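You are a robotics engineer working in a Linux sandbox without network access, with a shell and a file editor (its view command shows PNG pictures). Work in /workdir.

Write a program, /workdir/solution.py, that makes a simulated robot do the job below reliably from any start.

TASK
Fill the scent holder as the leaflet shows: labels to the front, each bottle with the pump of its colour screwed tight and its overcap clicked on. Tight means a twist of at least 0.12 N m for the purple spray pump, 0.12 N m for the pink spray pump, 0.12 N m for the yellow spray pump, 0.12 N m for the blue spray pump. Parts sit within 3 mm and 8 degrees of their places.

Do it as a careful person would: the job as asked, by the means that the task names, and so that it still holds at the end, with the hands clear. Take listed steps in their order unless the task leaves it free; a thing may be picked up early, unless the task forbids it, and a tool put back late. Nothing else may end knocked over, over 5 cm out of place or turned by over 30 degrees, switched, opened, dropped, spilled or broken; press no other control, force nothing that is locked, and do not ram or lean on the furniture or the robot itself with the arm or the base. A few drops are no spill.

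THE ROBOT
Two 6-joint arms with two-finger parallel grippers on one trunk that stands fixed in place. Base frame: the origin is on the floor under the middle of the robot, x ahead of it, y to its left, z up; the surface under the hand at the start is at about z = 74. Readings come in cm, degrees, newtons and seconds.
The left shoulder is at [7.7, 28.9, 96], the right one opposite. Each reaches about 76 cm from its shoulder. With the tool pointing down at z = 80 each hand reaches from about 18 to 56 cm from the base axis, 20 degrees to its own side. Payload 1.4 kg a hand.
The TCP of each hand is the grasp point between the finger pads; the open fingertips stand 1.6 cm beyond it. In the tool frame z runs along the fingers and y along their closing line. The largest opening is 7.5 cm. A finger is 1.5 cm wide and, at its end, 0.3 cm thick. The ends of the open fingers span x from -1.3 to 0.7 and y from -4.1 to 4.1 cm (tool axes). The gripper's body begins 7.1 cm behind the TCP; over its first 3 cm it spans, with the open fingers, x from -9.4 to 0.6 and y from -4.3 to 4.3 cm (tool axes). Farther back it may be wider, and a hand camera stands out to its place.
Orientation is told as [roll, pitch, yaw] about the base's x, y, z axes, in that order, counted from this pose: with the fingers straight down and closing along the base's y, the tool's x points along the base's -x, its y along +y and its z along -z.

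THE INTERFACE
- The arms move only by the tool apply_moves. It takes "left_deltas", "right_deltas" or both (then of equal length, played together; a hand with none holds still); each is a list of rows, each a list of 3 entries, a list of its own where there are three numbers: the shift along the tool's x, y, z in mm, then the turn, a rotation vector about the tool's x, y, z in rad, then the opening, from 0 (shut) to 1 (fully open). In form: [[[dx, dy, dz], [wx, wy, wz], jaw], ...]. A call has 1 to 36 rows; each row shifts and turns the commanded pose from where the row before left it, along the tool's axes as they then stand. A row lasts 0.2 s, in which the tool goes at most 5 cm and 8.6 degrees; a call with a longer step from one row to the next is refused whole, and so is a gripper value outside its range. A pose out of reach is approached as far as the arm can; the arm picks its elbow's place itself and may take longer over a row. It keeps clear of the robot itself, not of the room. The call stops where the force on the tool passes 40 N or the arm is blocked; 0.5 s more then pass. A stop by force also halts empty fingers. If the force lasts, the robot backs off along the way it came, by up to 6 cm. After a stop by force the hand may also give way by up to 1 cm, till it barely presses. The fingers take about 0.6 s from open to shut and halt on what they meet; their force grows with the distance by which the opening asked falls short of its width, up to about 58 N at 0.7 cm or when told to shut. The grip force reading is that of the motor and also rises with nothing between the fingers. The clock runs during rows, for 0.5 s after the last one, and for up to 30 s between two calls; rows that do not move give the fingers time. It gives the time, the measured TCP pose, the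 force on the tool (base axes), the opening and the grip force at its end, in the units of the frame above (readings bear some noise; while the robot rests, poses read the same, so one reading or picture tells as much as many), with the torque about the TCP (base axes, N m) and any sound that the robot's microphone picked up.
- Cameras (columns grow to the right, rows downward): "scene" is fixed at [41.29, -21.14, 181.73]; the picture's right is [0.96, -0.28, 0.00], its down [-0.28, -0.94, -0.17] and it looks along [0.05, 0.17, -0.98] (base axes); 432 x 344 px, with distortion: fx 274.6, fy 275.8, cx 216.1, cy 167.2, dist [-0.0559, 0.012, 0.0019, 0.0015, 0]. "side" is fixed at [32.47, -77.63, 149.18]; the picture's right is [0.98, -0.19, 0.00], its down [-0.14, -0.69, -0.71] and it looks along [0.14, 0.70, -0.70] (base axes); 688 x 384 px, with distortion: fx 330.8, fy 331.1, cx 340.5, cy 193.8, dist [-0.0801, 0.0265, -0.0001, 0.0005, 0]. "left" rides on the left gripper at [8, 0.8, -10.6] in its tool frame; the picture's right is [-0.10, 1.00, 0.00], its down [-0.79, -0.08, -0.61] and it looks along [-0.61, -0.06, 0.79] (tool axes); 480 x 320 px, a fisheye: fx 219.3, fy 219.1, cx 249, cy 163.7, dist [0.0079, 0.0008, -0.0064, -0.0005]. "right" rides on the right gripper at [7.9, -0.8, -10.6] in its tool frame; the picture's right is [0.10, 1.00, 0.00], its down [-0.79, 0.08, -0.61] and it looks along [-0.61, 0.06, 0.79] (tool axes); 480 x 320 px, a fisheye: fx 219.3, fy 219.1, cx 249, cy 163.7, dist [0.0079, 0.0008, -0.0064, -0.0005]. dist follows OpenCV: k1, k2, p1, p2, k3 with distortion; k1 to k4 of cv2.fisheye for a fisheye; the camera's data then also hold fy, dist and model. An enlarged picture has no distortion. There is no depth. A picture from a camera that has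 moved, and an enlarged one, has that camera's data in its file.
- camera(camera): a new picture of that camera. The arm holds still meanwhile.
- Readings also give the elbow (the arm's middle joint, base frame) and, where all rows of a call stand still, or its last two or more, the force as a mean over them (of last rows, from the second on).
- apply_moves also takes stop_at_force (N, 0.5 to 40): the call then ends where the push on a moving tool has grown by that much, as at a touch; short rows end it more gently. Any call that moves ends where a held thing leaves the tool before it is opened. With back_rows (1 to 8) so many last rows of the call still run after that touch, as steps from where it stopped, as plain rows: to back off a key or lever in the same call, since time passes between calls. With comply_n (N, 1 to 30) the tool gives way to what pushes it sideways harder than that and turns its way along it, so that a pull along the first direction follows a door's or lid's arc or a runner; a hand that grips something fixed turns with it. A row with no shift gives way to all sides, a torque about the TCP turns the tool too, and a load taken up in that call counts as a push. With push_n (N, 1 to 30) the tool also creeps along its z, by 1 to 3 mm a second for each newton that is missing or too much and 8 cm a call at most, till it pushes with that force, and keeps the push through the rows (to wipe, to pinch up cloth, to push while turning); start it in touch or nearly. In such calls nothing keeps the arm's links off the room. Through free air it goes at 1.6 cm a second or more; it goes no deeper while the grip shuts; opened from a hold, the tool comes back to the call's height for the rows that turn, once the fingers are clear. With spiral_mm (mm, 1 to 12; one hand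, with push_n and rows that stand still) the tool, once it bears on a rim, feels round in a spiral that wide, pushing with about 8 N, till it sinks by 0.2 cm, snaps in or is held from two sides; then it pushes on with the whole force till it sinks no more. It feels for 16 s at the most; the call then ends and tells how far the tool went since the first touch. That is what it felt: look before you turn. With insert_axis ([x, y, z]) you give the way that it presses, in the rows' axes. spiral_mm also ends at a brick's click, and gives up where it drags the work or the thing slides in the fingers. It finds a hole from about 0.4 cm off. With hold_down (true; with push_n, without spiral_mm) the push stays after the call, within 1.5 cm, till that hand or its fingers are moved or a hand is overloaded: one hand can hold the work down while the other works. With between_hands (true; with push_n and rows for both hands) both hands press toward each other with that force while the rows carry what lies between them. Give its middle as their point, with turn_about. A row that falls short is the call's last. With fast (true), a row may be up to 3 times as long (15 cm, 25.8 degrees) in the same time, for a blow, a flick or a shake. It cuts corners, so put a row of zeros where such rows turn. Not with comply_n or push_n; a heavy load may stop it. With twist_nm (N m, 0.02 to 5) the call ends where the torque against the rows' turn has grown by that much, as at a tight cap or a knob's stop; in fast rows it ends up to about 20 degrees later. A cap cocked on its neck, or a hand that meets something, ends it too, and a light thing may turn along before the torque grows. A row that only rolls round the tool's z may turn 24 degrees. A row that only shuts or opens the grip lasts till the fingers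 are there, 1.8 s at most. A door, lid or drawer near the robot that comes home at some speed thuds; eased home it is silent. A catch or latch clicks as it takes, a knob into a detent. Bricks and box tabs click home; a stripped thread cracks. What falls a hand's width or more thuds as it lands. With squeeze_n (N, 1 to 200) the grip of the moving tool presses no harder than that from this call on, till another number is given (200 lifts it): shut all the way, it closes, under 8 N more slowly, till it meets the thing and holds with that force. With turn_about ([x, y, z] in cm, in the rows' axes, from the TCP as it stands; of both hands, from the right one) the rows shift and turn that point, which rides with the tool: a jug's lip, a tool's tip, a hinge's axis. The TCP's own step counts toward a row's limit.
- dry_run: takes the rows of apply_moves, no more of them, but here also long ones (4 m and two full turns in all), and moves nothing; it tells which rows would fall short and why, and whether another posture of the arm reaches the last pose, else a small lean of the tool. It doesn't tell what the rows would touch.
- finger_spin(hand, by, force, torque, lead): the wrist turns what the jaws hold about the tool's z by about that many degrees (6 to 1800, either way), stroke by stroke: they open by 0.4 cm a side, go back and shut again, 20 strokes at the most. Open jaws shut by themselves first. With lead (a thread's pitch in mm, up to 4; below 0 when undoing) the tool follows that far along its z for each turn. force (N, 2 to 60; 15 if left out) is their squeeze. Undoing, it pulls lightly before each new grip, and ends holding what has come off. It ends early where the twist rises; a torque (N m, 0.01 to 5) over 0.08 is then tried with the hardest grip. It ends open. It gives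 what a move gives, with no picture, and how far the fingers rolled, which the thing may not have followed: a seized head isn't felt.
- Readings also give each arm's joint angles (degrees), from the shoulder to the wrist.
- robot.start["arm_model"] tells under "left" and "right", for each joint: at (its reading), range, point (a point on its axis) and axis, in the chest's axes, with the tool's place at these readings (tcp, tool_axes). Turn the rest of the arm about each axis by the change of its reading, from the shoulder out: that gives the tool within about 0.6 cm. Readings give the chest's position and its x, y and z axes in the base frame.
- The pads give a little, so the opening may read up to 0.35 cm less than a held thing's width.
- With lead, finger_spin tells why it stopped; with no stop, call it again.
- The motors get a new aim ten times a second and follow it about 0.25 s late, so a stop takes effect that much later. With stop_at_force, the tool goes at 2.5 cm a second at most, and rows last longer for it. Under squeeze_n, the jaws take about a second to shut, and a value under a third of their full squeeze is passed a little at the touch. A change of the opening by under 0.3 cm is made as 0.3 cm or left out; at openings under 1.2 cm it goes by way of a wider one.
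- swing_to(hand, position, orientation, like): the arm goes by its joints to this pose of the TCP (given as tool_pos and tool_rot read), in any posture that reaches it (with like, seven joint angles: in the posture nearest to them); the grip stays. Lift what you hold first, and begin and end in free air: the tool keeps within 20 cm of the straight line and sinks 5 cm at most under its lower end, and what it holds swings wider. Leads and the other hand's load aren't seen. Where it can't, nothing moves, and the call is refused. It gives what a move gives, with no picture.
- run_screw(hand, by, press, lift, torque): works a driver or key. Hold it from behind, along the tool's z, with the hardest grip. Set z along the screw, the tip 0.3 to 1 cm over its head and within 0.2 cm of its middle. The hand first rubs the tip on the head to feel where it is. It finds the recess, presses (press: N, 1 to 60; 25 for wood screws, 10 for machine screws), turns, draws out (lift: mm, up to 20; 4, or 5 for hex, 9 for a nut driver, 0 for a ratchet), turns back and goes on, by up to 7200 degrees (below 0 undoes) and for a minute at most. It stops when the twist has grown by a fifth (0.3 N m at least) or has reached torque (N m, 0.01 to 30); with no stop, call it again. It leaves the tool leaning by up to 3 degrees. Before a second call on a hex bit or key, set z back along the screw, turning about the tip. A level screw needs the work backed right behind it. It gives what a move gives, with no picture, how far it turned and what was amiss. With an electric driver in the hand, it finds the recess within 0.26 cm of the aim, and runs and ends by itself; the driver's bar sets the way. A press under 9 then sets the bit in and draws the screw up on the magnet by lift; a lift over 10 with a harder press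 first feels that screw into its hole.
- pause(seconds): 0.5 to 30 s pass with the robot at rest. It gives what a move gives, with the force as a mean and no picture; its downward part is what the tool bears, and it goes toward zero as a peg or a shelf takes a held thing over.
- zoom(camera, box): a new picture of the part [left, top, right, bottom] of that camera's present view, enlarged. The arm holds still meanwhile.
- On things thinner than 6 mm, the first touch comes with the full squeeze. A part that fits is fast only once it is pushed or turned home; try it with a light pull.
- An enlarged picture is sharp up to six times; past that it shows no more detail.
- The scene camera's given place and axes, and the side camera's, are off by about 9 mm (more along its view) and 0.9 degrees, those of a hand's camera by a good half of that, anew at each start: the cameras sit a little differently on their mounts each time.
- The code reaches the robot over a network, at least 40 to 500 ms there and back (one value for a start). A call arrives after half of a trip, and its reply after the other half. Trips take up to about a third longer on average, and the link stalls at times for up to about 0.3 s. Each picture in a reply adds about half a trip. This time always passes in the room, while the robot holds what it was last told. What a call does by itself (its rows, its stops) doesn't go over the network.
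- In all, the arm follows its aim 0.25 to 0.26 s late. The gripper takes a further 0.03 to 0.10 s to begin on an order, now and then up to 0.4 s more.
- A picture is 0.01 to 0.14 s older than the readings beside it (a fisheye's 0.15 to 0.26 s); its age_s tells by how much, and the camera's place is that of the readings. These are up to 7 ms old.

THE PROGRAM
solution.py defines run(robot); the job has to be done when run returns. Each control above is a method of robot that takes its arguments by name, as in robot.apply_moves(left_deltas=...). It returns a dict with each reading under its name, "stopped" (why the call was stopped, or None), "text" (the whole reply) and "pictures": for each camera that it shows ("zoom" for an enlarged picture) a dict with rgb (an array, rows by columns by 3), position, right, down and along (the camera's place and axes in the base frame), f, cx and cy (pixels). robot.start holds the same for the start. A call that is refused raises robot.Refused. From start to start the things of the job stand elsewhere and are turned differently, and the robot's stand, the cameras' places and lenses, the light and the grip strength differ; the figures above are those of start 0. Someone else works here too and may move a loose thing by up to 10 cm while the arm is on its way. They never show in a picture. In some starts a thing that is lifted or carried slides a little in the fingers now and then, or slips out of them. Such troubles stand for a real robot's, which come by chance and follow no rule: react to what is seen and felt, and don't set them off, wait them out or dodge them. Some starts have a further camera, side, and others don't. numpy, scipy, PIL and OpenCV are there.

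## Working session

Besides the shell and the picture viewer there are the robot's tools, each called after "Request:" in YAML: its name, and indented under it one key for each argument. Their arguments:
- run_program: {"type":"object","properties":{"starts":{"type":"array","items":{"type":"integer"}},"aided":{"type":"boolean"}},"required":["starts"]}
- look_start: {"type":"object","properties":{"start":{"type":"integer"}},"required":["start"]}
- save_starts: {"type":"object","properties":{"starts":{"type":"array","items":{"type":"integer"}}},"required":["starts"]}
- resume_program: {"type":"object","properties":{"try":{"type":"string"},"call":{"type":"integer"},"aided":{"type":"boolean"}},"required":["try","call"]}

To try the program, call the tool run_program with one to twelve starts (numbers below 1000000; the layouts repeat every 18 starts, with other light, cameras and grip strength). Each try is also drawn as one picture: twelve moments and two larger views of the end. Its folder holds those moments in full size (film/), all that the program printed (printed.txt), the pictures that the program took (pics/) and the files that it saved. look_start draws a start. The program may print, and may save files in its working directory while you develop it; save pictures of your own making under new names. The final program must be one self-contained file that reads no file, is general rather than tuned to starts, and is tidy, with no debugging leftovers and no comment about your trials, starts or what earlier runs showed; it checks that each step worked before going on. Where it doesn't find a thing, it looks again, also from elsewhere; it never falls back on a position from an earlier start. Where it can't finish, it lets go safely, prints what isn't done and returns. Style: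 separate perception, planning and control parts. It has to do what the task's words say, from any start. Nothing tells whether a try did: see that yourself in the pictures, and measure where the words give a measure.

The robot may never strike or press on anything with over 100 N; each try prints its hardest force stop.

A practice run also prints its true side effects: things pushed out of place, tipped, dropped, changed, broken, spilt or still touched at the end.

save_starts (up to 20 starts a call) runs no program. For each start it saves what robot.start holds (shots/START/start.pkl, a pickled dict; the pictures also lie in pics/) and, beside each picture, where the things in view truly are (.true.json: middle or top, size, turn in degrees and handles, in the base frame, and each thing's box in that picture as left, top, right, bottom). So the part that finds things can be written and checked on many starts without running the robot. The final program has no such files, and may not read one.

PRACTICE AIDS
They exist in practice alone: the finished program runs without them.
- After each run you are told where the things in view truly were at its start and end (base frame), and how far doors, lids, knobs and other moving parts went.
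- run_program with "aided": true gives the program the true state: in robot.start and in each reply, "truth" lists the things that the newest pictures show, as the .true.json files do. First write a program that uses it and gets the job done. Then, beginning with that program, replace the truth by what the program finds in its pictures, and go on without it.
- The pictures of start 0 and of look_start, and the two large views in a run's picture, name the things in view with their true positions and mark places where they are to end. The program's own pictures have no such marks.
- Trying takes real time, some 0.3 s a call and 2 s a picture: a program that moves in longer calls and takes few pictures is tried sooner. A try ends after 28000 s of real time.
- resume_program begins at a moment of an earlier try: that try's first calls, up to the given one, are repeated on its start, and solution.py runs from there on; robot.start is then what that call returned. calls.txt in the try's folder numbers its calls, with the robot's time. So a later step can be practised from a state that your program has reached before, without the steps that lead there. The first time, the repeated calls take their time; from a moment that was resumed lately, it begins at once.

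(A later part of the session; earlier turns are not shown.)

View /workdir/runs/039_start14/film.png

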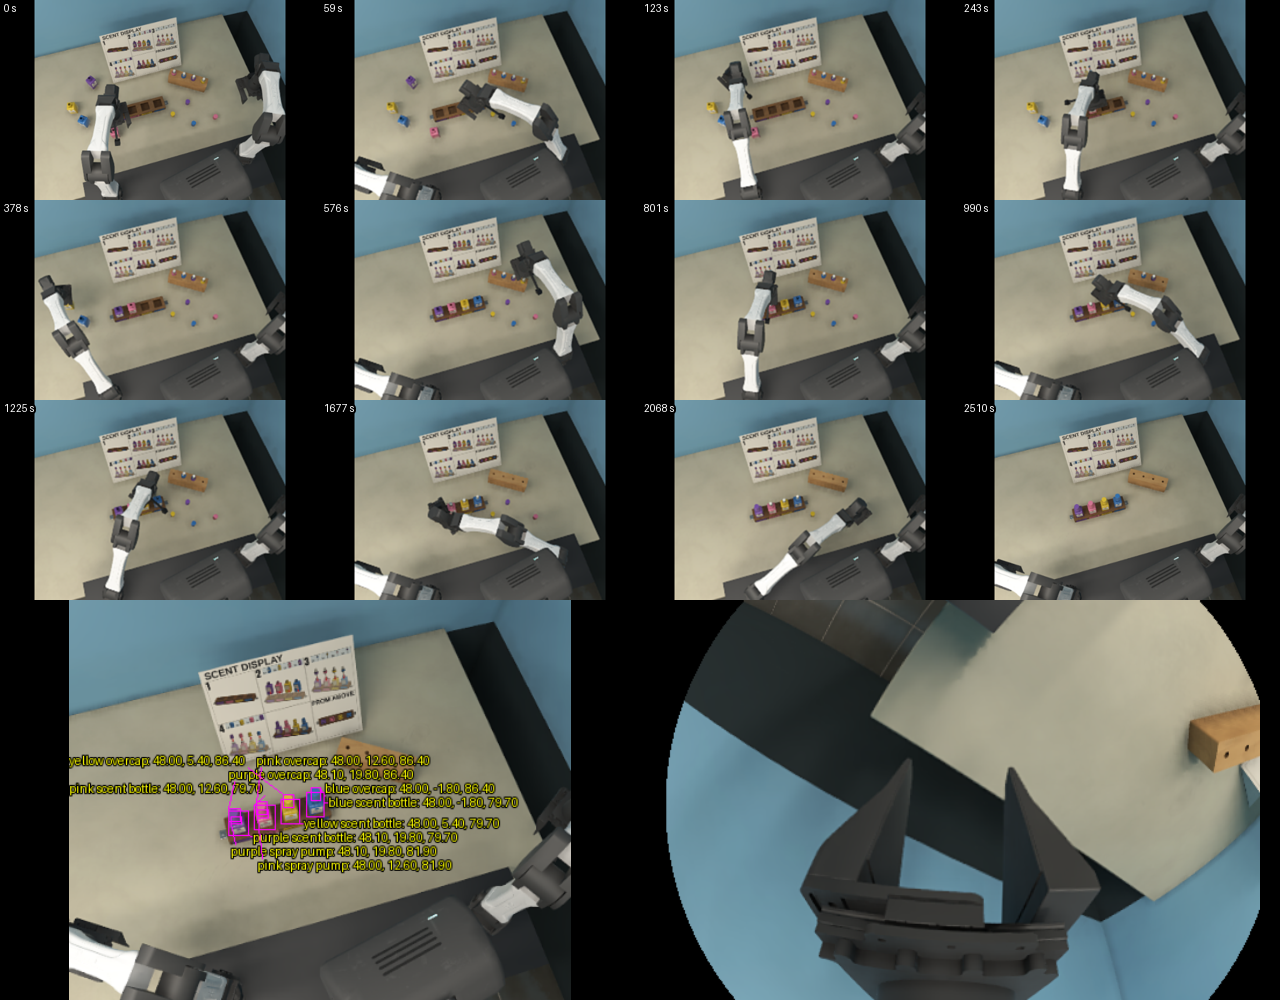

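```bash
cd /workdir/dev; wc -l src/*; ls; ls /workdir /workdir/runs | tail -40
```

```text
   407 src/1_geometry.py
   670 src/2_perception.py
   323 src/3_planning.py
   273 src/4_control.py
   666 src/5_job.py
  2339 total
_all.py
a1.py
base0.py
base1.py
build.py
bundle.py
cam.py
camtrue.pkl
dbg.py
e1.py
e2.py
e3.py
e4.py
ed.py
faces.pkl
fr.py
kin.py
kinerr.pkl
lg.sh
lib.py
m.png
m1.png
mont.py
ov.sh
plot.py
refit_old.pkl
refit_tint.pkl
sfit.py
shapefit.py
shapes.py
src
src_bak1
src_bak2
src_bak3
src_bak4
src_bak5
src_run39
st1.py
t1.py
t10.py
t11.py
t12.py
t13.py
t14.py
t15.py
t2.py
t20.py
t21.py
t22.py
t23.py
t24.py
t3.py
t30.py
t31.py
t32.py
t33.py
t34.py
t35.py
t36.py
t4.py
t5.py
t6.py
t7.py
t8.py
t9.py
tr.py
vis.py
x1.py
x10.py
x11.py
x12.py
x13.py
x14.py
x2.py
x3.py
x4.py
x5.py
x6.py
x7.py
x8.py
x9.py
032_start7
033_start1
034_start1
035_start1
036_start0
036_start1
036_start2
036_start3
036_start4
036_start5
037_start0
037_start1
037_start2
037_start3
037_start4
037_start5
038_start1
038_start10
038_start11
038_start12
038_start2
038_start3
038_start4
038_start5
038_start6
038_start7
038_start8
038_start9
039_start10
039_start13
039_start14
039_start15
039_start16
039_start17
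039_start18
039_start2
039_start21
039_start28
039_start3
039_start8
```

```bash
cd /workdir/dev; cat src/1_geometry* src/2_perception* | head -c 29000
```

```text
"""Fill the scent holder: the bottles first, then their pumps, then their overcaps.

Lengths are in cm and angles in degrees, except joint angles and twists (radians).
Poses are 4 x 4 matrices in the base frame.

Parts of the file: geometry, perception, planning, control, and the job itself.
"""
import itertools
from collections import namedtuple
from contextlib import suppress
from functools import cached_property, lru_cache

import cv2
import numpy as np
from scipy.ndimage import maximum_filter1d
from scipy.optimize import least_squares
from scipy.spatial import ConvexHull
from scipy.spatial.transform import Rotation

# ======================================================================================
# Geometry
# ======================================================================================

TABLE = 74.0
HANDS = ("left", "right")
COLOURS = ("purple", "pink", "yellow", "blue")
UP = np.array([0.0, 0.0, 1.0])
TOOL_DOWN = np.diag([-1.0, 1.0, -1.0])
FULL_OPENING = 7.5
# In the tool frame: how far along the fingers they grip, and the corner with which they press.
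PAD, FINGERTIP = 0.9, np.array([0.5, 0.0, 1.6])

BOTTLE_HALF, BOTTLE_BEVEL, SHOULDER, BOTTLE_HEIGHT, NECK_RADIUS = 2.1, 0.42, 7.78, 9.8, 0.975
COLLAR_RADIUS, COLLAR_HEIGHT, PUMP_HEIGHT, TUBE_LENGTH = 1.35, 1.57, 3.97, 6.8
PUMP_SEAT, THREAD_START, THREAD_PITCH, FERRULE_HEIGHT = 8.5, 9.1, 0.3, 0.86
CAP_RADIUS, CAP_HEIGHT, CAP_SEAT = 1.235, 3.0, PUMP_SEAT + COLLAR_HEIGHT
# A pump is on its thread, and a cap over the ferrule, if no higher than this above its seat.
ENGAGED = {"pump": 0.84, "cap": 0.55}
HOLDER_HALF, HOLDER_HEIGHT, POCKET_FLOOR = (3.6, 14.6), 2.95, 0.8
POCKETS, POCKET_HALF = (10.8, 3.6, -3.6, -10.8), 2.22
STAND_HALF, STAND_HEIGHT = (11.0, 2.8), 7.4
STAND_SLOTS = (-8.4, -2.8, 2.8, 8.4)


class Setback(Exception):
    """A step did not go as planned; the scene has to be looked at again."""


class Impasse(Setback):
    """As things stand now, there is no plan for a thing."""


# A fit to a picture that shows too little may also fail in its arithmetic.
TROUBLE = (Setback, ValueError, cv2.error)


def ask(robot, control, **arguments):
    try:
        return getattr(robot, control)(**arguments)
    except robot.Refused as refusal:
        raise Setback(f"{control} was refused: {refusal}") from refusal


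def pose(rotation=None, position=(0, 0, 0)):
    out = np.eye(4)
    out[:3, 3] = position
    if rotation is not None:
        out[:3, :3] = rotation
    return out


def shift(x=0.0, y=0.0, z=0.0):
    return pose(None, (x, y, z))


def inverse(T):
    return pose(T[:3, :3].T, -T[:3, :3].T @ T[:3, 3])


def apply(T, points):
    return np.asarray(points, float) @ T[:3, :3].T + T[:3, 3]


def turn(axes, *angles):
    """A pose that only turns, about the named moving axes."""
    return pose(Rotation.from_euler(axes, angles if len(axes) > 1 else angles[0],
                                    degrees=True).as_matrix())


def from_twist(x):
    return pose(Rotation.from_rotvec(x[3:]).as_matrix(), x[:3])


def to_twist(T):
    return np.r_[T[:3, 3], Rotation.from_matrix(T[:3, :3]).as_rotvec()]


def adjoint(T):
    """Carries a twist given in the frame T over into T's parent frame."""
    rotation = T[:3, :3]
    return np.block([[rotation, np.cross(T[:3, 3], rotation.T).T], [np.zeros((3, 3)), rotation]])


def yaw_of(T):
    return np.degrees(np.arctan2(T[1, 0], T[0, 0]))


def heading_of(tool):
    return np.degrees(np.arctan2(-tool[0, 1], tool[1, 1]))


def lean_of(T):
    return np.degrees(np.arccos(np.clip(T[2, 2], -1, 1)))


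def is_lying(T):
    return abs(T[2, 2]) < 0.8


def levelled(T):
    """The pose turned about its own z so that its y is level."""
    return T @ turn("Z", wrap(np.degrees(np.arctan2(T[2, 1], T[2, 0])), 180))


def wrap(angle, period=360.0):
    return (angle + period / 2) % period - period / 2


def distance(A, B):
    return np.linalg.norm(A[:3, 3] - B[:3, 3])


def standing(x, y, yaw=0.0, z=TABLE):
    return shift(x, y, z) @ turn("Z", yaw)


def tool_pose(position, heading, lean):
    """The tool with a level closing line, its fingers leaning toward `heading`."""
    return shift(*position) @ turn("ZY", heading, -lean) @ pose(TOOL_DOWN)


class Solid:
    """A convex piece of a thing. With `facing` it is a flat mark seen from one side."""

    def __init__(self, points, paint, facing=None):
        self.points = np.asarray(points, float)
        self.paint = paint
        self.facing = None if facing is None else np.array(facing, float)
        self.middle = self.points.mean(0)
        self.radius = np.linalg.norm(self.points - self.middle, axis=1).max()

    @cached_property
    def planes(self):
        if len(self.points) <= 12:
            return np.unique(ConvexHull(self.points).equations.round(4), axis=0)
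        normals = np.vstack([lathe((1, 0), steps=16), UP, -UP])
        return np.c_[normals, -(self.points @ normals.T).max(0)]

    def gap(self, points):
        """How far these points lie outside the solid, at the least."""
        return (points @ self.planes[:, :3].T + self.planes[:, 3]).max(-1)

    def entry(self, eye, points, margin=0.0):
        """How far along each sight line (1 at its point) the solid begins; inf if missed."""
        start = self.planes[:, :3] @ eye + self.planes[:, 3] - margin
        slope = (points - eye) @ self.planes[:, :3].T
        t = -start / np.where(slope == 0, 1e-12, slope)
        near = np.where(slope < 0, t, -np.inf).max(1)
        far = np.where(slope >= 0, t, np.inf).min(1)
        return np.where((near < far) & (far > 0), near, np.inf)


def lathe(*profile, steps=32):
    a = np.arange(steps) * 2 * np.pi / steps
    return np.vstack([np.c_[r * np.cos(a), r * np.sin(a), np.full(steps, z)] for r, z in profile])


def rounded_square(half_x, half_y, radius, z):
    a = np.linspace(0, np.pi / 2, 4)
    return np.vstack([np.c_[sx * (half_x - radius + radius * np.cos(a)),
                            sy * (half_y - radius + radius * np.sin(a)), np.full(4, z)]
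                      for sx in (-1, 1) for sy in (-1, 1)])


def corners(xs, ys, zs):
    return np.array(list(itertools.product(xs, ys, zs)), float)


@lru_cache(None)
def bottle_shape(colour, label=False):
    r = 0.5
    body = [rounded_square(*[BOTTLE_HALF - r + r * np.sin(a)] * 2, r * np.sin(a) + 1e-3, z)
            for a in np.linspace(0, np.pi / 2, 4)
            for z in (r - r * np.cos(a), SHOULDER - r + r * np.cos(a))]
    shape = [Solid(np.vstack(body), colour),
             Solid(lathe((NECK_RADIUS, SHOULDER), (NECK_RADIUS, BOTTLE_HEIGHT)), colour),
             Solid(lathe((0.68, BOTTLE_HEIGHT)), "hole", UP)]
    if label:
        shape.append(Solid(corners((-1.605, 1.605), [-BOTTLE_HALF - 0.02], (2.98, 6.8)), "white",
                           (0, -1, 0)))
    return tuple(shape)


@lru_cache(None)
def pump_shape(colour, tube=False):
    shape = [Solid(lathe((COLLAR_RADIUS, 0), (COLLAR_RADIUS, COLLAR_HEIGHT - 0.1),
                         (COLLAR_RADIUS - 0.1, COLLAR_HEIGHT)), colour),
             Solid(lathe((0.92, COLLAR_HEIGHT), (0.92, 2.33), steps=16), None),
             Solid(lathe((0.7, 2.78), (0.7, PUMP_HEIGHT - 0.08), (0.62, PUMP_HEIGHT)), "any")]
    if tube:
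        shape += [Solid(lathe((0.55, 0), (0.55, -0.6), (0.3, -1.5), steps=16), None),
                  Solid(lathe((0.2, 0), (0.2, -TUBE_LENGTH), steps=16), "any")]
    return tuple(shape)


@lru_cache(None)
def cap_shape(colour):
    top = (CAP_RADIUS - 0.105, CAP_HEIGHT)
    return (Solid(lathe((CAP_RADIUS, 0), (CAP_RADIUS, CAP_HEIGHT - 0.1), top), colour),
            Solid(lathe(top), "any", UP), Solid(lathe((CAP_RADIUS - 0.25, 0)), "hole", -UP))


@lru_cache(None)
def holder_shape(plates=()):
    shape = [Solid(np.vstack([rounded_square(*np.subtract(HOLDER_HALF, inset), 0.42, z)
                              for inset, z in ((0.07, 0), (0, 0.15), (0, HOLDER_HEIGHT))]), "wood")]
    opening = corners(*[(-POCKET_HALF, POCKET_HALF)] * 2, [HOLDER_HEIGHT])
    shape += [Solid(opening + [0, y, 0], "hole", UP) for y in POCKETS]
    shape += [Solid(corners([-HOLDER_HALF[0]], (y - 2.9, y + 2.9), (0.475, 2.48)), colour,
                    (-1, 0, 0)) for y, colour in zip(POCKETS, plates)]
    return tuple(shape)


@lru_cache(None)
def stand_shape():
    return (Solid(np.vstack([rounded_square(*STAND_HALF, 0.25, z) for z in (0, STAND_HEIGHT)]),
                  "wood"),)


@lru_cache(None)
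def leaflet_shape():
    board = np.vstack([corners([0], (-21, 21), [0]), corners([14.8], (-21, 21), [26.4])])
    return (Solid(np.vstack([board, board + [0.3, 0, 0]]), "print"),
            Solid(np.vstack([board + [0.5, 0, 0], corners([19.3], (-21, 21), [0])]), None))


def lying(radius, length, dip=0):
    """On its side, with its upper end `dip` degrees lower than the other."""
    lift = radius * np.cos(np.radians(dip)) + length / 2 * np.sin(np.radians(dip))
    return shift(z=lift) @ turn("Y", 90 + dip) @ shift(z=-length / 2)


# The ways in which each kind may rest on a level top, with the yaws that look different.
RESTS = {"bottle": [(np.eye(4), range(0, 90, 18)), (lying(BOTTLE_HALF, SHOULDER), range(0, 360, 15))],
         "pump": [(lying(COLLAR_RADIUS, COLLAR_HEIGHT, dip), range(0, 360, 15)) for dip in (15, 0)],
         "cap": [(np.eye(4), [0]), (lying(CAP_RADIUS, CAP_HEIGHT), range(0, 360, 20)),
                 (shift(z=CAP_HEIGHT) @ turn("Y", 180), [0])]}


def raised(shape, height):
    return tuple(Solid(solid.points + height * UP, solid.paint, solid.facing) for solid in shape)


def squeezed(shape, direction, ratio):
    """The shape as it gives way between the fingers."""
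    squeeze = np.eye(3) - (1 - ratio) * np.outer(direction, direction)
    return tuple(Solid(solid.points @ squeeze, solid.paint, solid.facing) for solid in shape)


# Sections of one finger in the tool frame: z, x from and to, y from and to beyond the pad.
FINGER = ((1.6, -0.57, 0.6, 0.01, 0.31), (-0.55, -2.3, 0.6, 0.03, 0.62),
          (-4.0, -5.6, 0.6, 0.29, 1.97), (-5.6, -8.0, 0.6, 0.3, 2.7))


@lru_cache(64)
def finger_shape(opening, sections=len(FINGER)):
    shape = []
    for side in (1, -1):
        cuts = [corners((x0, x1), side * (opening / 2 + np.array([y0, y1])), [z])
                for z, x0, x1, y0, y1 in FINGER[:sections]]
        shape += [Solid(np.vstack(pair), "dark") for pair in zip(cuts, cuts[1:])]
    return tuple(shape)


class Chain:
    """The joints of one arm as the motors read them."""

    MOVING = [0, 1, 3, 4, 5, 6]

    def __init__(self, start, hand):
        model = start["arm_model"][hand]
        chest = pose(np.array(start["chest axes"]).T, start["chest position"])
        self.at = np.radians(np.array(model["at"])[self.MOVING])
        self.limits = np.radians(np.array(model["range"])[self.MOVING]).T
        axes = np.array(model["axis"])[self.MOVING] @ chest[:3, :3].T
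        self.axes = axes / np.linalg.norm(axes, axis=1, keepdims=True)
        self.points = apply(chest, np.array(model["point"])[self.MOVING])
        tool = chest @ pose(np.array(model["tool_axes"]).T, model["tcp"])
        self.tool = pose(Rotation.from_matrix(tool[:3, :3]).as_matrix(), tool[:3, 3])
        along = (self.points[4] - self.points[5]) @ self.axes[5]
        self.wrist = self.points[5] + along * self.axes[5]

    def spin(self, joint, angles):
        return Rotation.from_rotvec(np.outer(angles, self.axes[joint])).as_matrix()

    def forward(self, q):
        """Tool poses, joint points and joint axes for rows of joint angles."""
        q = np.atleast_2d(q)
        frame = np.tile(np.eye(4), (len(q), 1, 1))
        points, axes = [], []
        for j, point in enumerate(self.points):
            points.append(frame[:, :3, :3] @ point + frame[:, :3, 3])
            axes.append(frame[:, :3, :3] @ self.axes[j])
            step = np.tile(np.eye(4), (len(q), 1, 1))
            step[:, :3, :3] = self.spin(j, q[:, j] - self.at[j])
            step[:, :3, 3] = point - step[:, :3, :3] @ point
            frame = frame @ step
        return frame @ self.tool, np.stack(points, 1), np.stack(axes, 1)

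    def jacobian(self, q, point):
        """Speed of `point` (cm) and of the tool's turning for each joint."""
        _, points, axes = self.forward(q)
        return np.vstack([np.cross(axes[0], point - points[0]).T, axes[0].T])

    def angle(self, joint, start, end):
        axis = self.axes[joint]
        return np.arctan2(np.cross(start, end) @ axis,
                          (start * end).sum(-1) - (start @ axis) * (end @ axis))

    def inverse(self, poses):
        """Joint angles with the elbow up for rows of poses; nan where out of reach."""
        poses = np.reshape(poses, (-1, 4, 4))
        p, across = self.points, self.axes[1]
        motion = poses @ inverse(self.tool)
        wrist = motion[:, :3, :3] @ self.wrist + motion[:, :3, 3]
        base = self.angle(0, self.wrist - p[0], wrist - p[0])
        undo = self.spin(0, -base)
        wrist = p[0] + np.einsum("nij,nj->ni", undo, wrist - p[0])
        rest = undo @ motion[:, :3, :3]
        roll_axis = rest @ self.axes[5]
        sense = np.sign(np.cross(self.axes[4], self.axes[5]) @ across)
        swing = sense * (np.arcsin(np.clip(roll_axis @ across, -1, 1))
                         - np.arcsin(self.axes[5] @ across))
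        pitch = self.angle(1, self.spin(4, swing) @ self.axes[5], roll_axis)
        rest = self.spin(4, -swing) @ self.spin(1, -pitch) @ rest
        roll = self.angle(5, across, rest @ across)
        goal = wrist - self.spin(1, pitch) @ (self.wrist - p[3]) - p[1]
        upper, fore = p[2] - p[1], p[3] - p[2]
        upper, fore, goal = (v - np.multiply.outer(v @ across, across) for v in (upper, fore, goal))
        cosine = (((goal ** 2).sum(1) - upper @ upper - fore @ fore)
                  / (2 * np.linalg.norm(upper) * np.linalg.norm(fore)))
        elbow = np.arccos(np.clip(cosine, -1, 1)) - self.angle(2, upper, fore)
        shoulder = self.angle(1, upper + self.spin(2, elbow) @ fore, goal)
        q = self.at + np.c_[base, shoulder, elbow, pitch - shoulder - elbow, swing, roll]
        middle = self.limits.mean(0)
        q = middle + wrap(q - middle, 2 * np.pi)
        q[np.abs(cosine) > 1] = np.nan
        return q


class ArmModel:
    """Where hand and camera truly are: the chain, with joint offsets, sag and camera mount."""

    SPREAD = np.r_[np.radians([1, 1.5, 1.5, 3, 3, 3]), np.radians([0.8, 0.8, 0.8]), [0.4] * 3,
                   [0.5] * 3, np.radians([0.5] * 3)]

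    def __init__(self, start, hand):
        self.chain = Chain(start, hand)
        self.errors = np.zeros(len(self.SPREAD))
        self.given_mount = inverse(read_pose(start, hand)) @ camera_pose(start["pictures"][hand])

    def true_joints(self, q):
        tool, points, _ = self.chain.forward(q)
        lever = np.linalg.norm(tool[:, None, :2, 3] - points[:, 1:4, :2], axis=2)
        true = np.atleast_2d(q) + self.errors[:6]
        true[:, 1:4] += self.errors[6:9] * (lever - [45, 28, 12]) / 25
        return true

    def tools(self, q):
        return shift(*self.errors[9:12]) @ self.chain.forward(self.true_joints(q))[0]

    def tool(self, q):
        return self.tools(q)[0]

    @property
    def mount(self):
        return self.given_mount @ from_twist(self.errors[12:])

    def joints(self, poses):
        """Motor angles that truly bring the tool to these poses; nan where out of reach."""
        true = self.chain.inverse(shift(*-self.errors[9:12]) @ poses)
        q = np.nan_to_num(true)
        for _ in range(3):
            q = q - (self.true_joints(q) - np.nan_to_num(true))
        return np.where(np.isnan(true), np.nan, q)


def read_pose(reading, hand):
    rotation = Rotation.from_euler("xyz", reading[hand + "_tool_rot"], degrees=True).as_matrix()
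    return pose(rotation @ TOOL_DOWN, reading[hand + "_tool_pos"])


def camera_pose(data):
    axes = np.array([data["right"], data["down"], data["along"]], float).T
    return pose(Rotation.from_matrix(axes).as_matrix(), data["position"])




# ======================================================================================
# Perception
# ======================================================================================

TABLE_COLOUR = np.array([0.66, 0.64, 0.54])
# Hue, its tolerance and the least saturation of each paint.
PAINTS = {"purple": (272, 28, 0.16), "pink": (345, 20, 0.18), "yellow": (48.5, 9, 0.38),
          "blue": (211, 9, 0.42), "wood": (27, 14, 0.32)}
# Where a glossy face mirrors the table, only a tint of its paint is left.
TINTS = {"purple": (0.1, -0.7, 0.7), "pink": (0.7, -0.7, 0.0), "yellow": (0.45, 0.35, -0.8),
         "blue": (-0.7, 0.0, 0.7)}

Body = namedtuple("Body", "shape pose")
Edge = namedtuple("Edge", "points pixels normals paint gloss")
Fit = namedtuple("Fit", "pose score frame information")
Sighting = namedtuple("Sighting", "camera joints of_holder seen frame weight")


def ramp(value, width):
    return np.clip(0.5 + value / width, 0, 1)


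class Picture:
    """A white-balanced picture without distortion, with the pose of its camera."""

    def __init__(self, rgb, focal, centre, camera, joints=None):
        self.rgb = cv2.GaussianBlur(np.float32(rgb), (0, 0), 0.7)
        self.focal, self.centre = focal, np.array(centre)
        self.camera, self.joints = camera, joints
        self.size = np.array(rgb.shape[1::-1])
        self.masks = {}

    @property
    def eye(self):
        return self.camera[:3, 3]

    @cached_property
    def hsv(self):
        return cv2.split(cv2.cvtColor(cv2.GaussianBlur(self.rgb, (0, 0), 0.8), cv2.COLOR_RGB2HSV))

    def local(self, points):
        return (points - self.eye) @ self.camera[:3, :3]

    def pixels(self, points):
        local = self.local(points)
        return self.centre + self.focal * local[..., :2] / np.maximum(local[..., 2:], 0.5)

    def holds(self, pixels, margin=1):
        return ((pixels > margin) & (pixels < self.size - 1 - margin)).all(-1)

    def read(self, image, pixels):
        x, y = np.moveaxis(np.clip(pixels + 0.5, 0, self.size - 1).astype(int), -1, 0)
        return image[y, x]

    def mask(self, paint):
        """How much each pixel looks like this paint, from 0 to 1."""
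        if paint not in self.masks:
            hue, saturation, value = self.hsv
            if paint in PAINTS:
                middle, width, least = PAINTS[paint]
                mask = (ramp(width - abs(wrap(hue - middle)), 0.6 * width)
                        * ramp(saturation - least, 0.14) * ramp(value - 0.07, 0.05))
            elif paint == "white":
                mask = ramp(0.17 - saturation, 0.1) * ramp(value - 0.3, 0.1)
            elif paint == "dark":
                mask = ramp(0.3 - value, 0.1) * ramp(0.3 - saturation, 0.15)
            else:
                detail = abs(value - cv2.GaussianBlur(value, (0, 0), 3)) / (value + 0.05)
                mask = (ramp(cv2.blur(np.minimum(detail, 0.1), (15, 15)) - 0.012, 0.016)
                        * ramp(0.25 - saturation, 0.15) * ramp(value - 0.3, 0.1))
                mask = cv2.dilate(mask, np.ones((25, 25)))
                mask = cv2.dilate(cv2.erode(mask, np.ones((91, 91))), np.ones((51, 51)))
            self.masks[paint] = np.float32(mask)
        return self.masks[paint]


def in_line(eye, points, bodies):
    """The solids, with their poses, that lie near a sight line to these points."""
    lines = (points - eye) / np.linalg.norm(points - eye, axis=1, keepdims=True)
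    for body in bodies:
        for solid in body.shape:
            toward = apply(body.pose, solid.middle) - eye
            aside = toward @ toward - (lines @ toward).max(initial=0) ** 2
            if solid.facing is None and aside < (solid.radius + 0.6) ** 2:
                yield solid, body.pose


def hidden(eye, points, bodies, margin=0.1):
    """Which of these points lie behind one of the bodies."""
    out = np.zeros(len(points), bool)
    for solid, T in in_line(eye, points, bodies):
        back = inverse(T)
        out |= solid.entry(apply(back, eye), apply(back, points), margin) < 0.995
    return out


class Cameras:
    """Takes pictures, and gives each the camera's calibrated pose."""

    def __init__(self, robot, calibration):
        self.robot, self.calibration = robot, calibration
        self.lenses = robot.start["pictures"]
        self.gains = {name: self.white_balance(name) for name in self.lenses}

    def size(self, name):
        return np.array(self.lenses[name]["rgb"].shape[1::-1])

    def lens_pixels(self, name, camera, points):
        """Where points fall in the camera's own, distorted picture."""
        lens, local = self.lenses[name], apply(inverse(camera), points)
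        k = lens["dist"]
        radius = np.hypot(local[:, 0], local[:, 1]) + 1e-9
        angle = np.arctan2(radius, local[:, 2])
        if lens["model"] == "fisheye":
            bent = angle * np.polyval([*k[::-1], 1], np.minimum(angle, 1.3) ** 2)
        else:
            slope = np.tan(np.minimum(angle, 1.1))
            bent = slope * (1 + k[0] * slope ** 2 + k[1] * slope ** 4)
        return [lens["cx"], lens["cy"]] + local[:, :2] * (lens["f"] * bent / radius)[:, None]

    def white_balance(self, name):
        lens = self.lenses[name]
        table = corners(np.arange(28, 62), np.arange(-50, 50), [TABLE])
        pixels = self.lens_pixels(name, camera_pose(lens), table).round().astype(int)
        x, y = pixels[((pixels > 0) & (pixels < self.size(name))).all(1)].T
        colours = lens["rgb"][y, x].astype(float)
        bright = colours[colours.sum(1) >= np.percentile(colours.sum(1), 45)]
        return TABLE_COLOUR / np.median(bright, 0)

    def zoom(self, name, low, high):
        box = [float(v) for v in (*low, *high)]
        data = ask(self.robot, "zoom", camera=name, box=box)["pictures"]["zoom"]
        joints = None
        if name in HANDS:
            model = self.calibration.models[name]
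            joints = model.chain.inverse(camera_pose(data) @ inverse(model.given_mount))[0]
        return Picture(data["rgb"] * self.gains[name], data["f"], (data["cx"], data["cy"]),
                       self.calibration.camera(name, joints), joints)

    def close_up(self, name, camera, points):
        """An enlarged picture of these points, or of as many as are in view."""
        size = self.size(name)
        pixels = np.clip(self.lens_pixels(name, camera, points), 0, size)
        aspect = size.min() if name in HANDS else size
        span = np.clip((np.ptp(pixels, axis=0) + 8) / aspect, 0.25 if name in HANDS else 0.17, 1)
        span = span.max() * aspect
        low = np.clip((pixels.min(0) + pixels.max(0) - span) / 2, 0, size - span)
        return self.zoom(name, low, low + span)

    def overview(self, name):
        """A wide picture; that of a fixed camera is pieced together from enlarged ones."""
        size = self.size(name)
        if name in HANDS:
            low = (size - size.min()) / 2
            return self.zoom(name, low, size - low)
        focal, centre, span = 3 * self.lenses[name]["f"], 1.5 * size, size * 0.355
        canvas = np.zeros((*(3 * size[::-1]), 3), np.float32)
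        for place in itertools.product((0, 0.5, 1), repeat=2):
            low = place * (size - span)
            tile = self.zoom(name, low, low + span)
            scale = focal / tile.focal
            warp = np.c_[scale * np.eye(2), centre - scale * tile.centre]
            cv2.warpAffine(tile.rgb, warp, canvas.shape[1::-1], canvas,
                           borderMode=cv2.BORDER_TRANSPARENT)
        return Picture(canvas, focal, centre, tile.camera)


def silhouette(picture, points, spacing, margin):
    """Points along the outline of a convex solid, with the outward normals in the picture."""
    depth = picture.local(points)[:, 2]
    pixels = picture.pixels(points)
    first = cv2.convexHull(np.float32(pixels), returnPoints=False).ravel()
    second = np.roll(first, -1)
    sides = pixels[second] - pixels[first]
    lengths = np.linalg.norm(sides, axis=1) + 1e-9
    ends = np.r_[0, np.cumsum(lengths)]
    steps = np.arange(spacing / 2, ends[-1], max(spacing, ends[-1] / 1500))
    side = np.searchsorted(ends, steps) - 1
    part = (steps - ends[side]) / lengths[side]
    a, b = first[side], second[side]
    near, far = np.maximum(depth[a], 0.5), np.maximum(depth[b], 0.5)
    part = (part * near / (part * near + (1 - part) * far))[:, None]
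    normals = sides[side, ::-1] * [1, -1] / lengths[side, None]
    normals *= np.sign(((pixels[a] - pixels[first].mean(0)) * normals).sum())
    found = points[a] * (1 - part) + points[b] * part
    keep = picture.holds(picture.pixels(found), margin) & (np.minimum(near, far) > 1)
    return found[keep], normals[keep]


def visible_edges(picture, body, others, spacing=5, margin=4):
    """The parts of the body's outlines that should show in the picture."""
    edges, eye = [], apply(inverse(body.pose), picture.eye)
    for solid in body.shape:
        toward = eye - solid.middle
        flat = solid.facing is not None
        if solid.paint is None or flat and toward @ solid.facing < 0.15 * np.linalg.norm(toward):
            continue
        points, normals = silhouette(picture, apply(body.pose, solid.points), spacing, margin)
        pixel_size = picture.local(points)[:, 2:] / picture.focal
        outward = 3 * pixel_size * normals @ picture.camera[:3, :2].T
        keep = np.ones(len(points), bool)
        own = Body([other for other in body.shape if other is not solid], body.pose)
        for other, T in in_line(picture.eye, points, [own, *others]):
            back = inverse(T)
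            start, is_own = apply(back, picture.eye), T is body.pose
            if flat and is_own:
                keep &= other.entry(start, apply(back, points), -0.05) > 0.995
                continue
            outside, inside = (other.entry(start, apply(back, points + sign * outward),
                                           0.0 if is_own else 0.1) for sign in (1, -1))
            keep &= inside > 0.995
            keep &= outside == np.inf if other.paint == solid.paint else is_own | (outside > 0.99)
        if keep.any():
            gloss = 0.2 / pixel_size.mean() if solid.paint in COLOURS and not flat else 0
            edges.append(Edge(apply(inverse(body.pose), points[keep]),
                              picture.pixels(points[keep]), normals[keep], solid.paint, gloss))
    return edges


def find_edge(picture, edge, reach):
    """Searches across an expected edge: the offsets in pixels, and how sure each is."""
    fine = 2 if reach <= 6 else 1
    across = np.arange(-reach - 13, reach + 6.01, 1 / fine)
    places = np.float32(edge.pixels[:, None] + edge.normals[:, None] * across[None, :, None])
    along = np.float32(edge.normals[:, None, ::-1] * [1, -1])

    def profile(image):
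        return sum(cv2.remap(image, places + step * along, None, cv2.INTER_LINEAR,
                             borderMode=cv2.BORDER_REPLICATE) for step in (-1.2, 0, 1.2)) / 3

    def beside(values, sign):
        return sum(np.roll(values, -sign * step * fine, 1) for step in (2, 3, 4)) / 3

    colours = profile(picture.rgb)
    change = np.roll(colours, -fine, 1) - np.roll(colours, fine, 1)
    strength = np.linalg.norm(change, axis=2)
    if edge.paint == "hole":
        inner, outer = beside(colours.sum(2), -1), beside(colours.sum(2), 1)
        strength = np.maximum(change.sum(2), 0) / 1.7
        weight = np.clip(4 * (outer - inner) / (outer + 0.05), 0, 1)
    elif edge.paint in ("any", "print"):
        weight = np.ones_like(strength)
    else:
        paint = profile(picture.mask(edge.paint))
        inner, band = beside(paint, -1), int(min(edge.gloss, 8) * fine)
        if band > 1:
            inner = 0.4 * inner + 0.6 * maximum_filter1d(inner, band, 1, origin=(band - 1) // 2)
        if edge.paint in TINTS:
            tint = colours / (colours.sum(2, keepdims=True) + 0.05) @ TINTS[edge.paint]
            inner = np.maximum(inner, 0.55 * ramp(beside(tint, -1) - beside(tint, 1) - 0.02, 0.02))
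        weight = np.clip(1.3 * inner, 0, 1) * (1 - 0.85 * beside(paint, 1))
    peak = (strength >= np.roll(strength, 1, 1)) & (strength >= np.roll(strength, -1, 1))
    merit = (np.sqrt(strength) * weight * peak * (abs(across) <= reach)
             * np.exp(-0.5 * (across / (1.2 * reach)) ** 2))
    rows, best = np.arange(len(merit)), np.clip(merit.argmax(1), 1, len(across) - 2)
    before, top, after = (strength[rows, best + step] for step in (-1, 0, 1))
    between = np.clip(0.5 * (before - after) / (before - 2 * top + after - 1e-9), -0.5, 0.5)
    sure = ramp(top - 0.035, 0.04) * ramp(weight[rows, best] - 0.4, 0.5) * (merit[rows, best] > 0)
    return across[best] + between / fine, sure


def fit(picture, body, spread, others=(), reach=0.5, frame=None):
    """Moves a body so that its outlines meet the picture's edges.

    `spread` tells how far it may be off (cm and degrees) in `frame`, by defau
```

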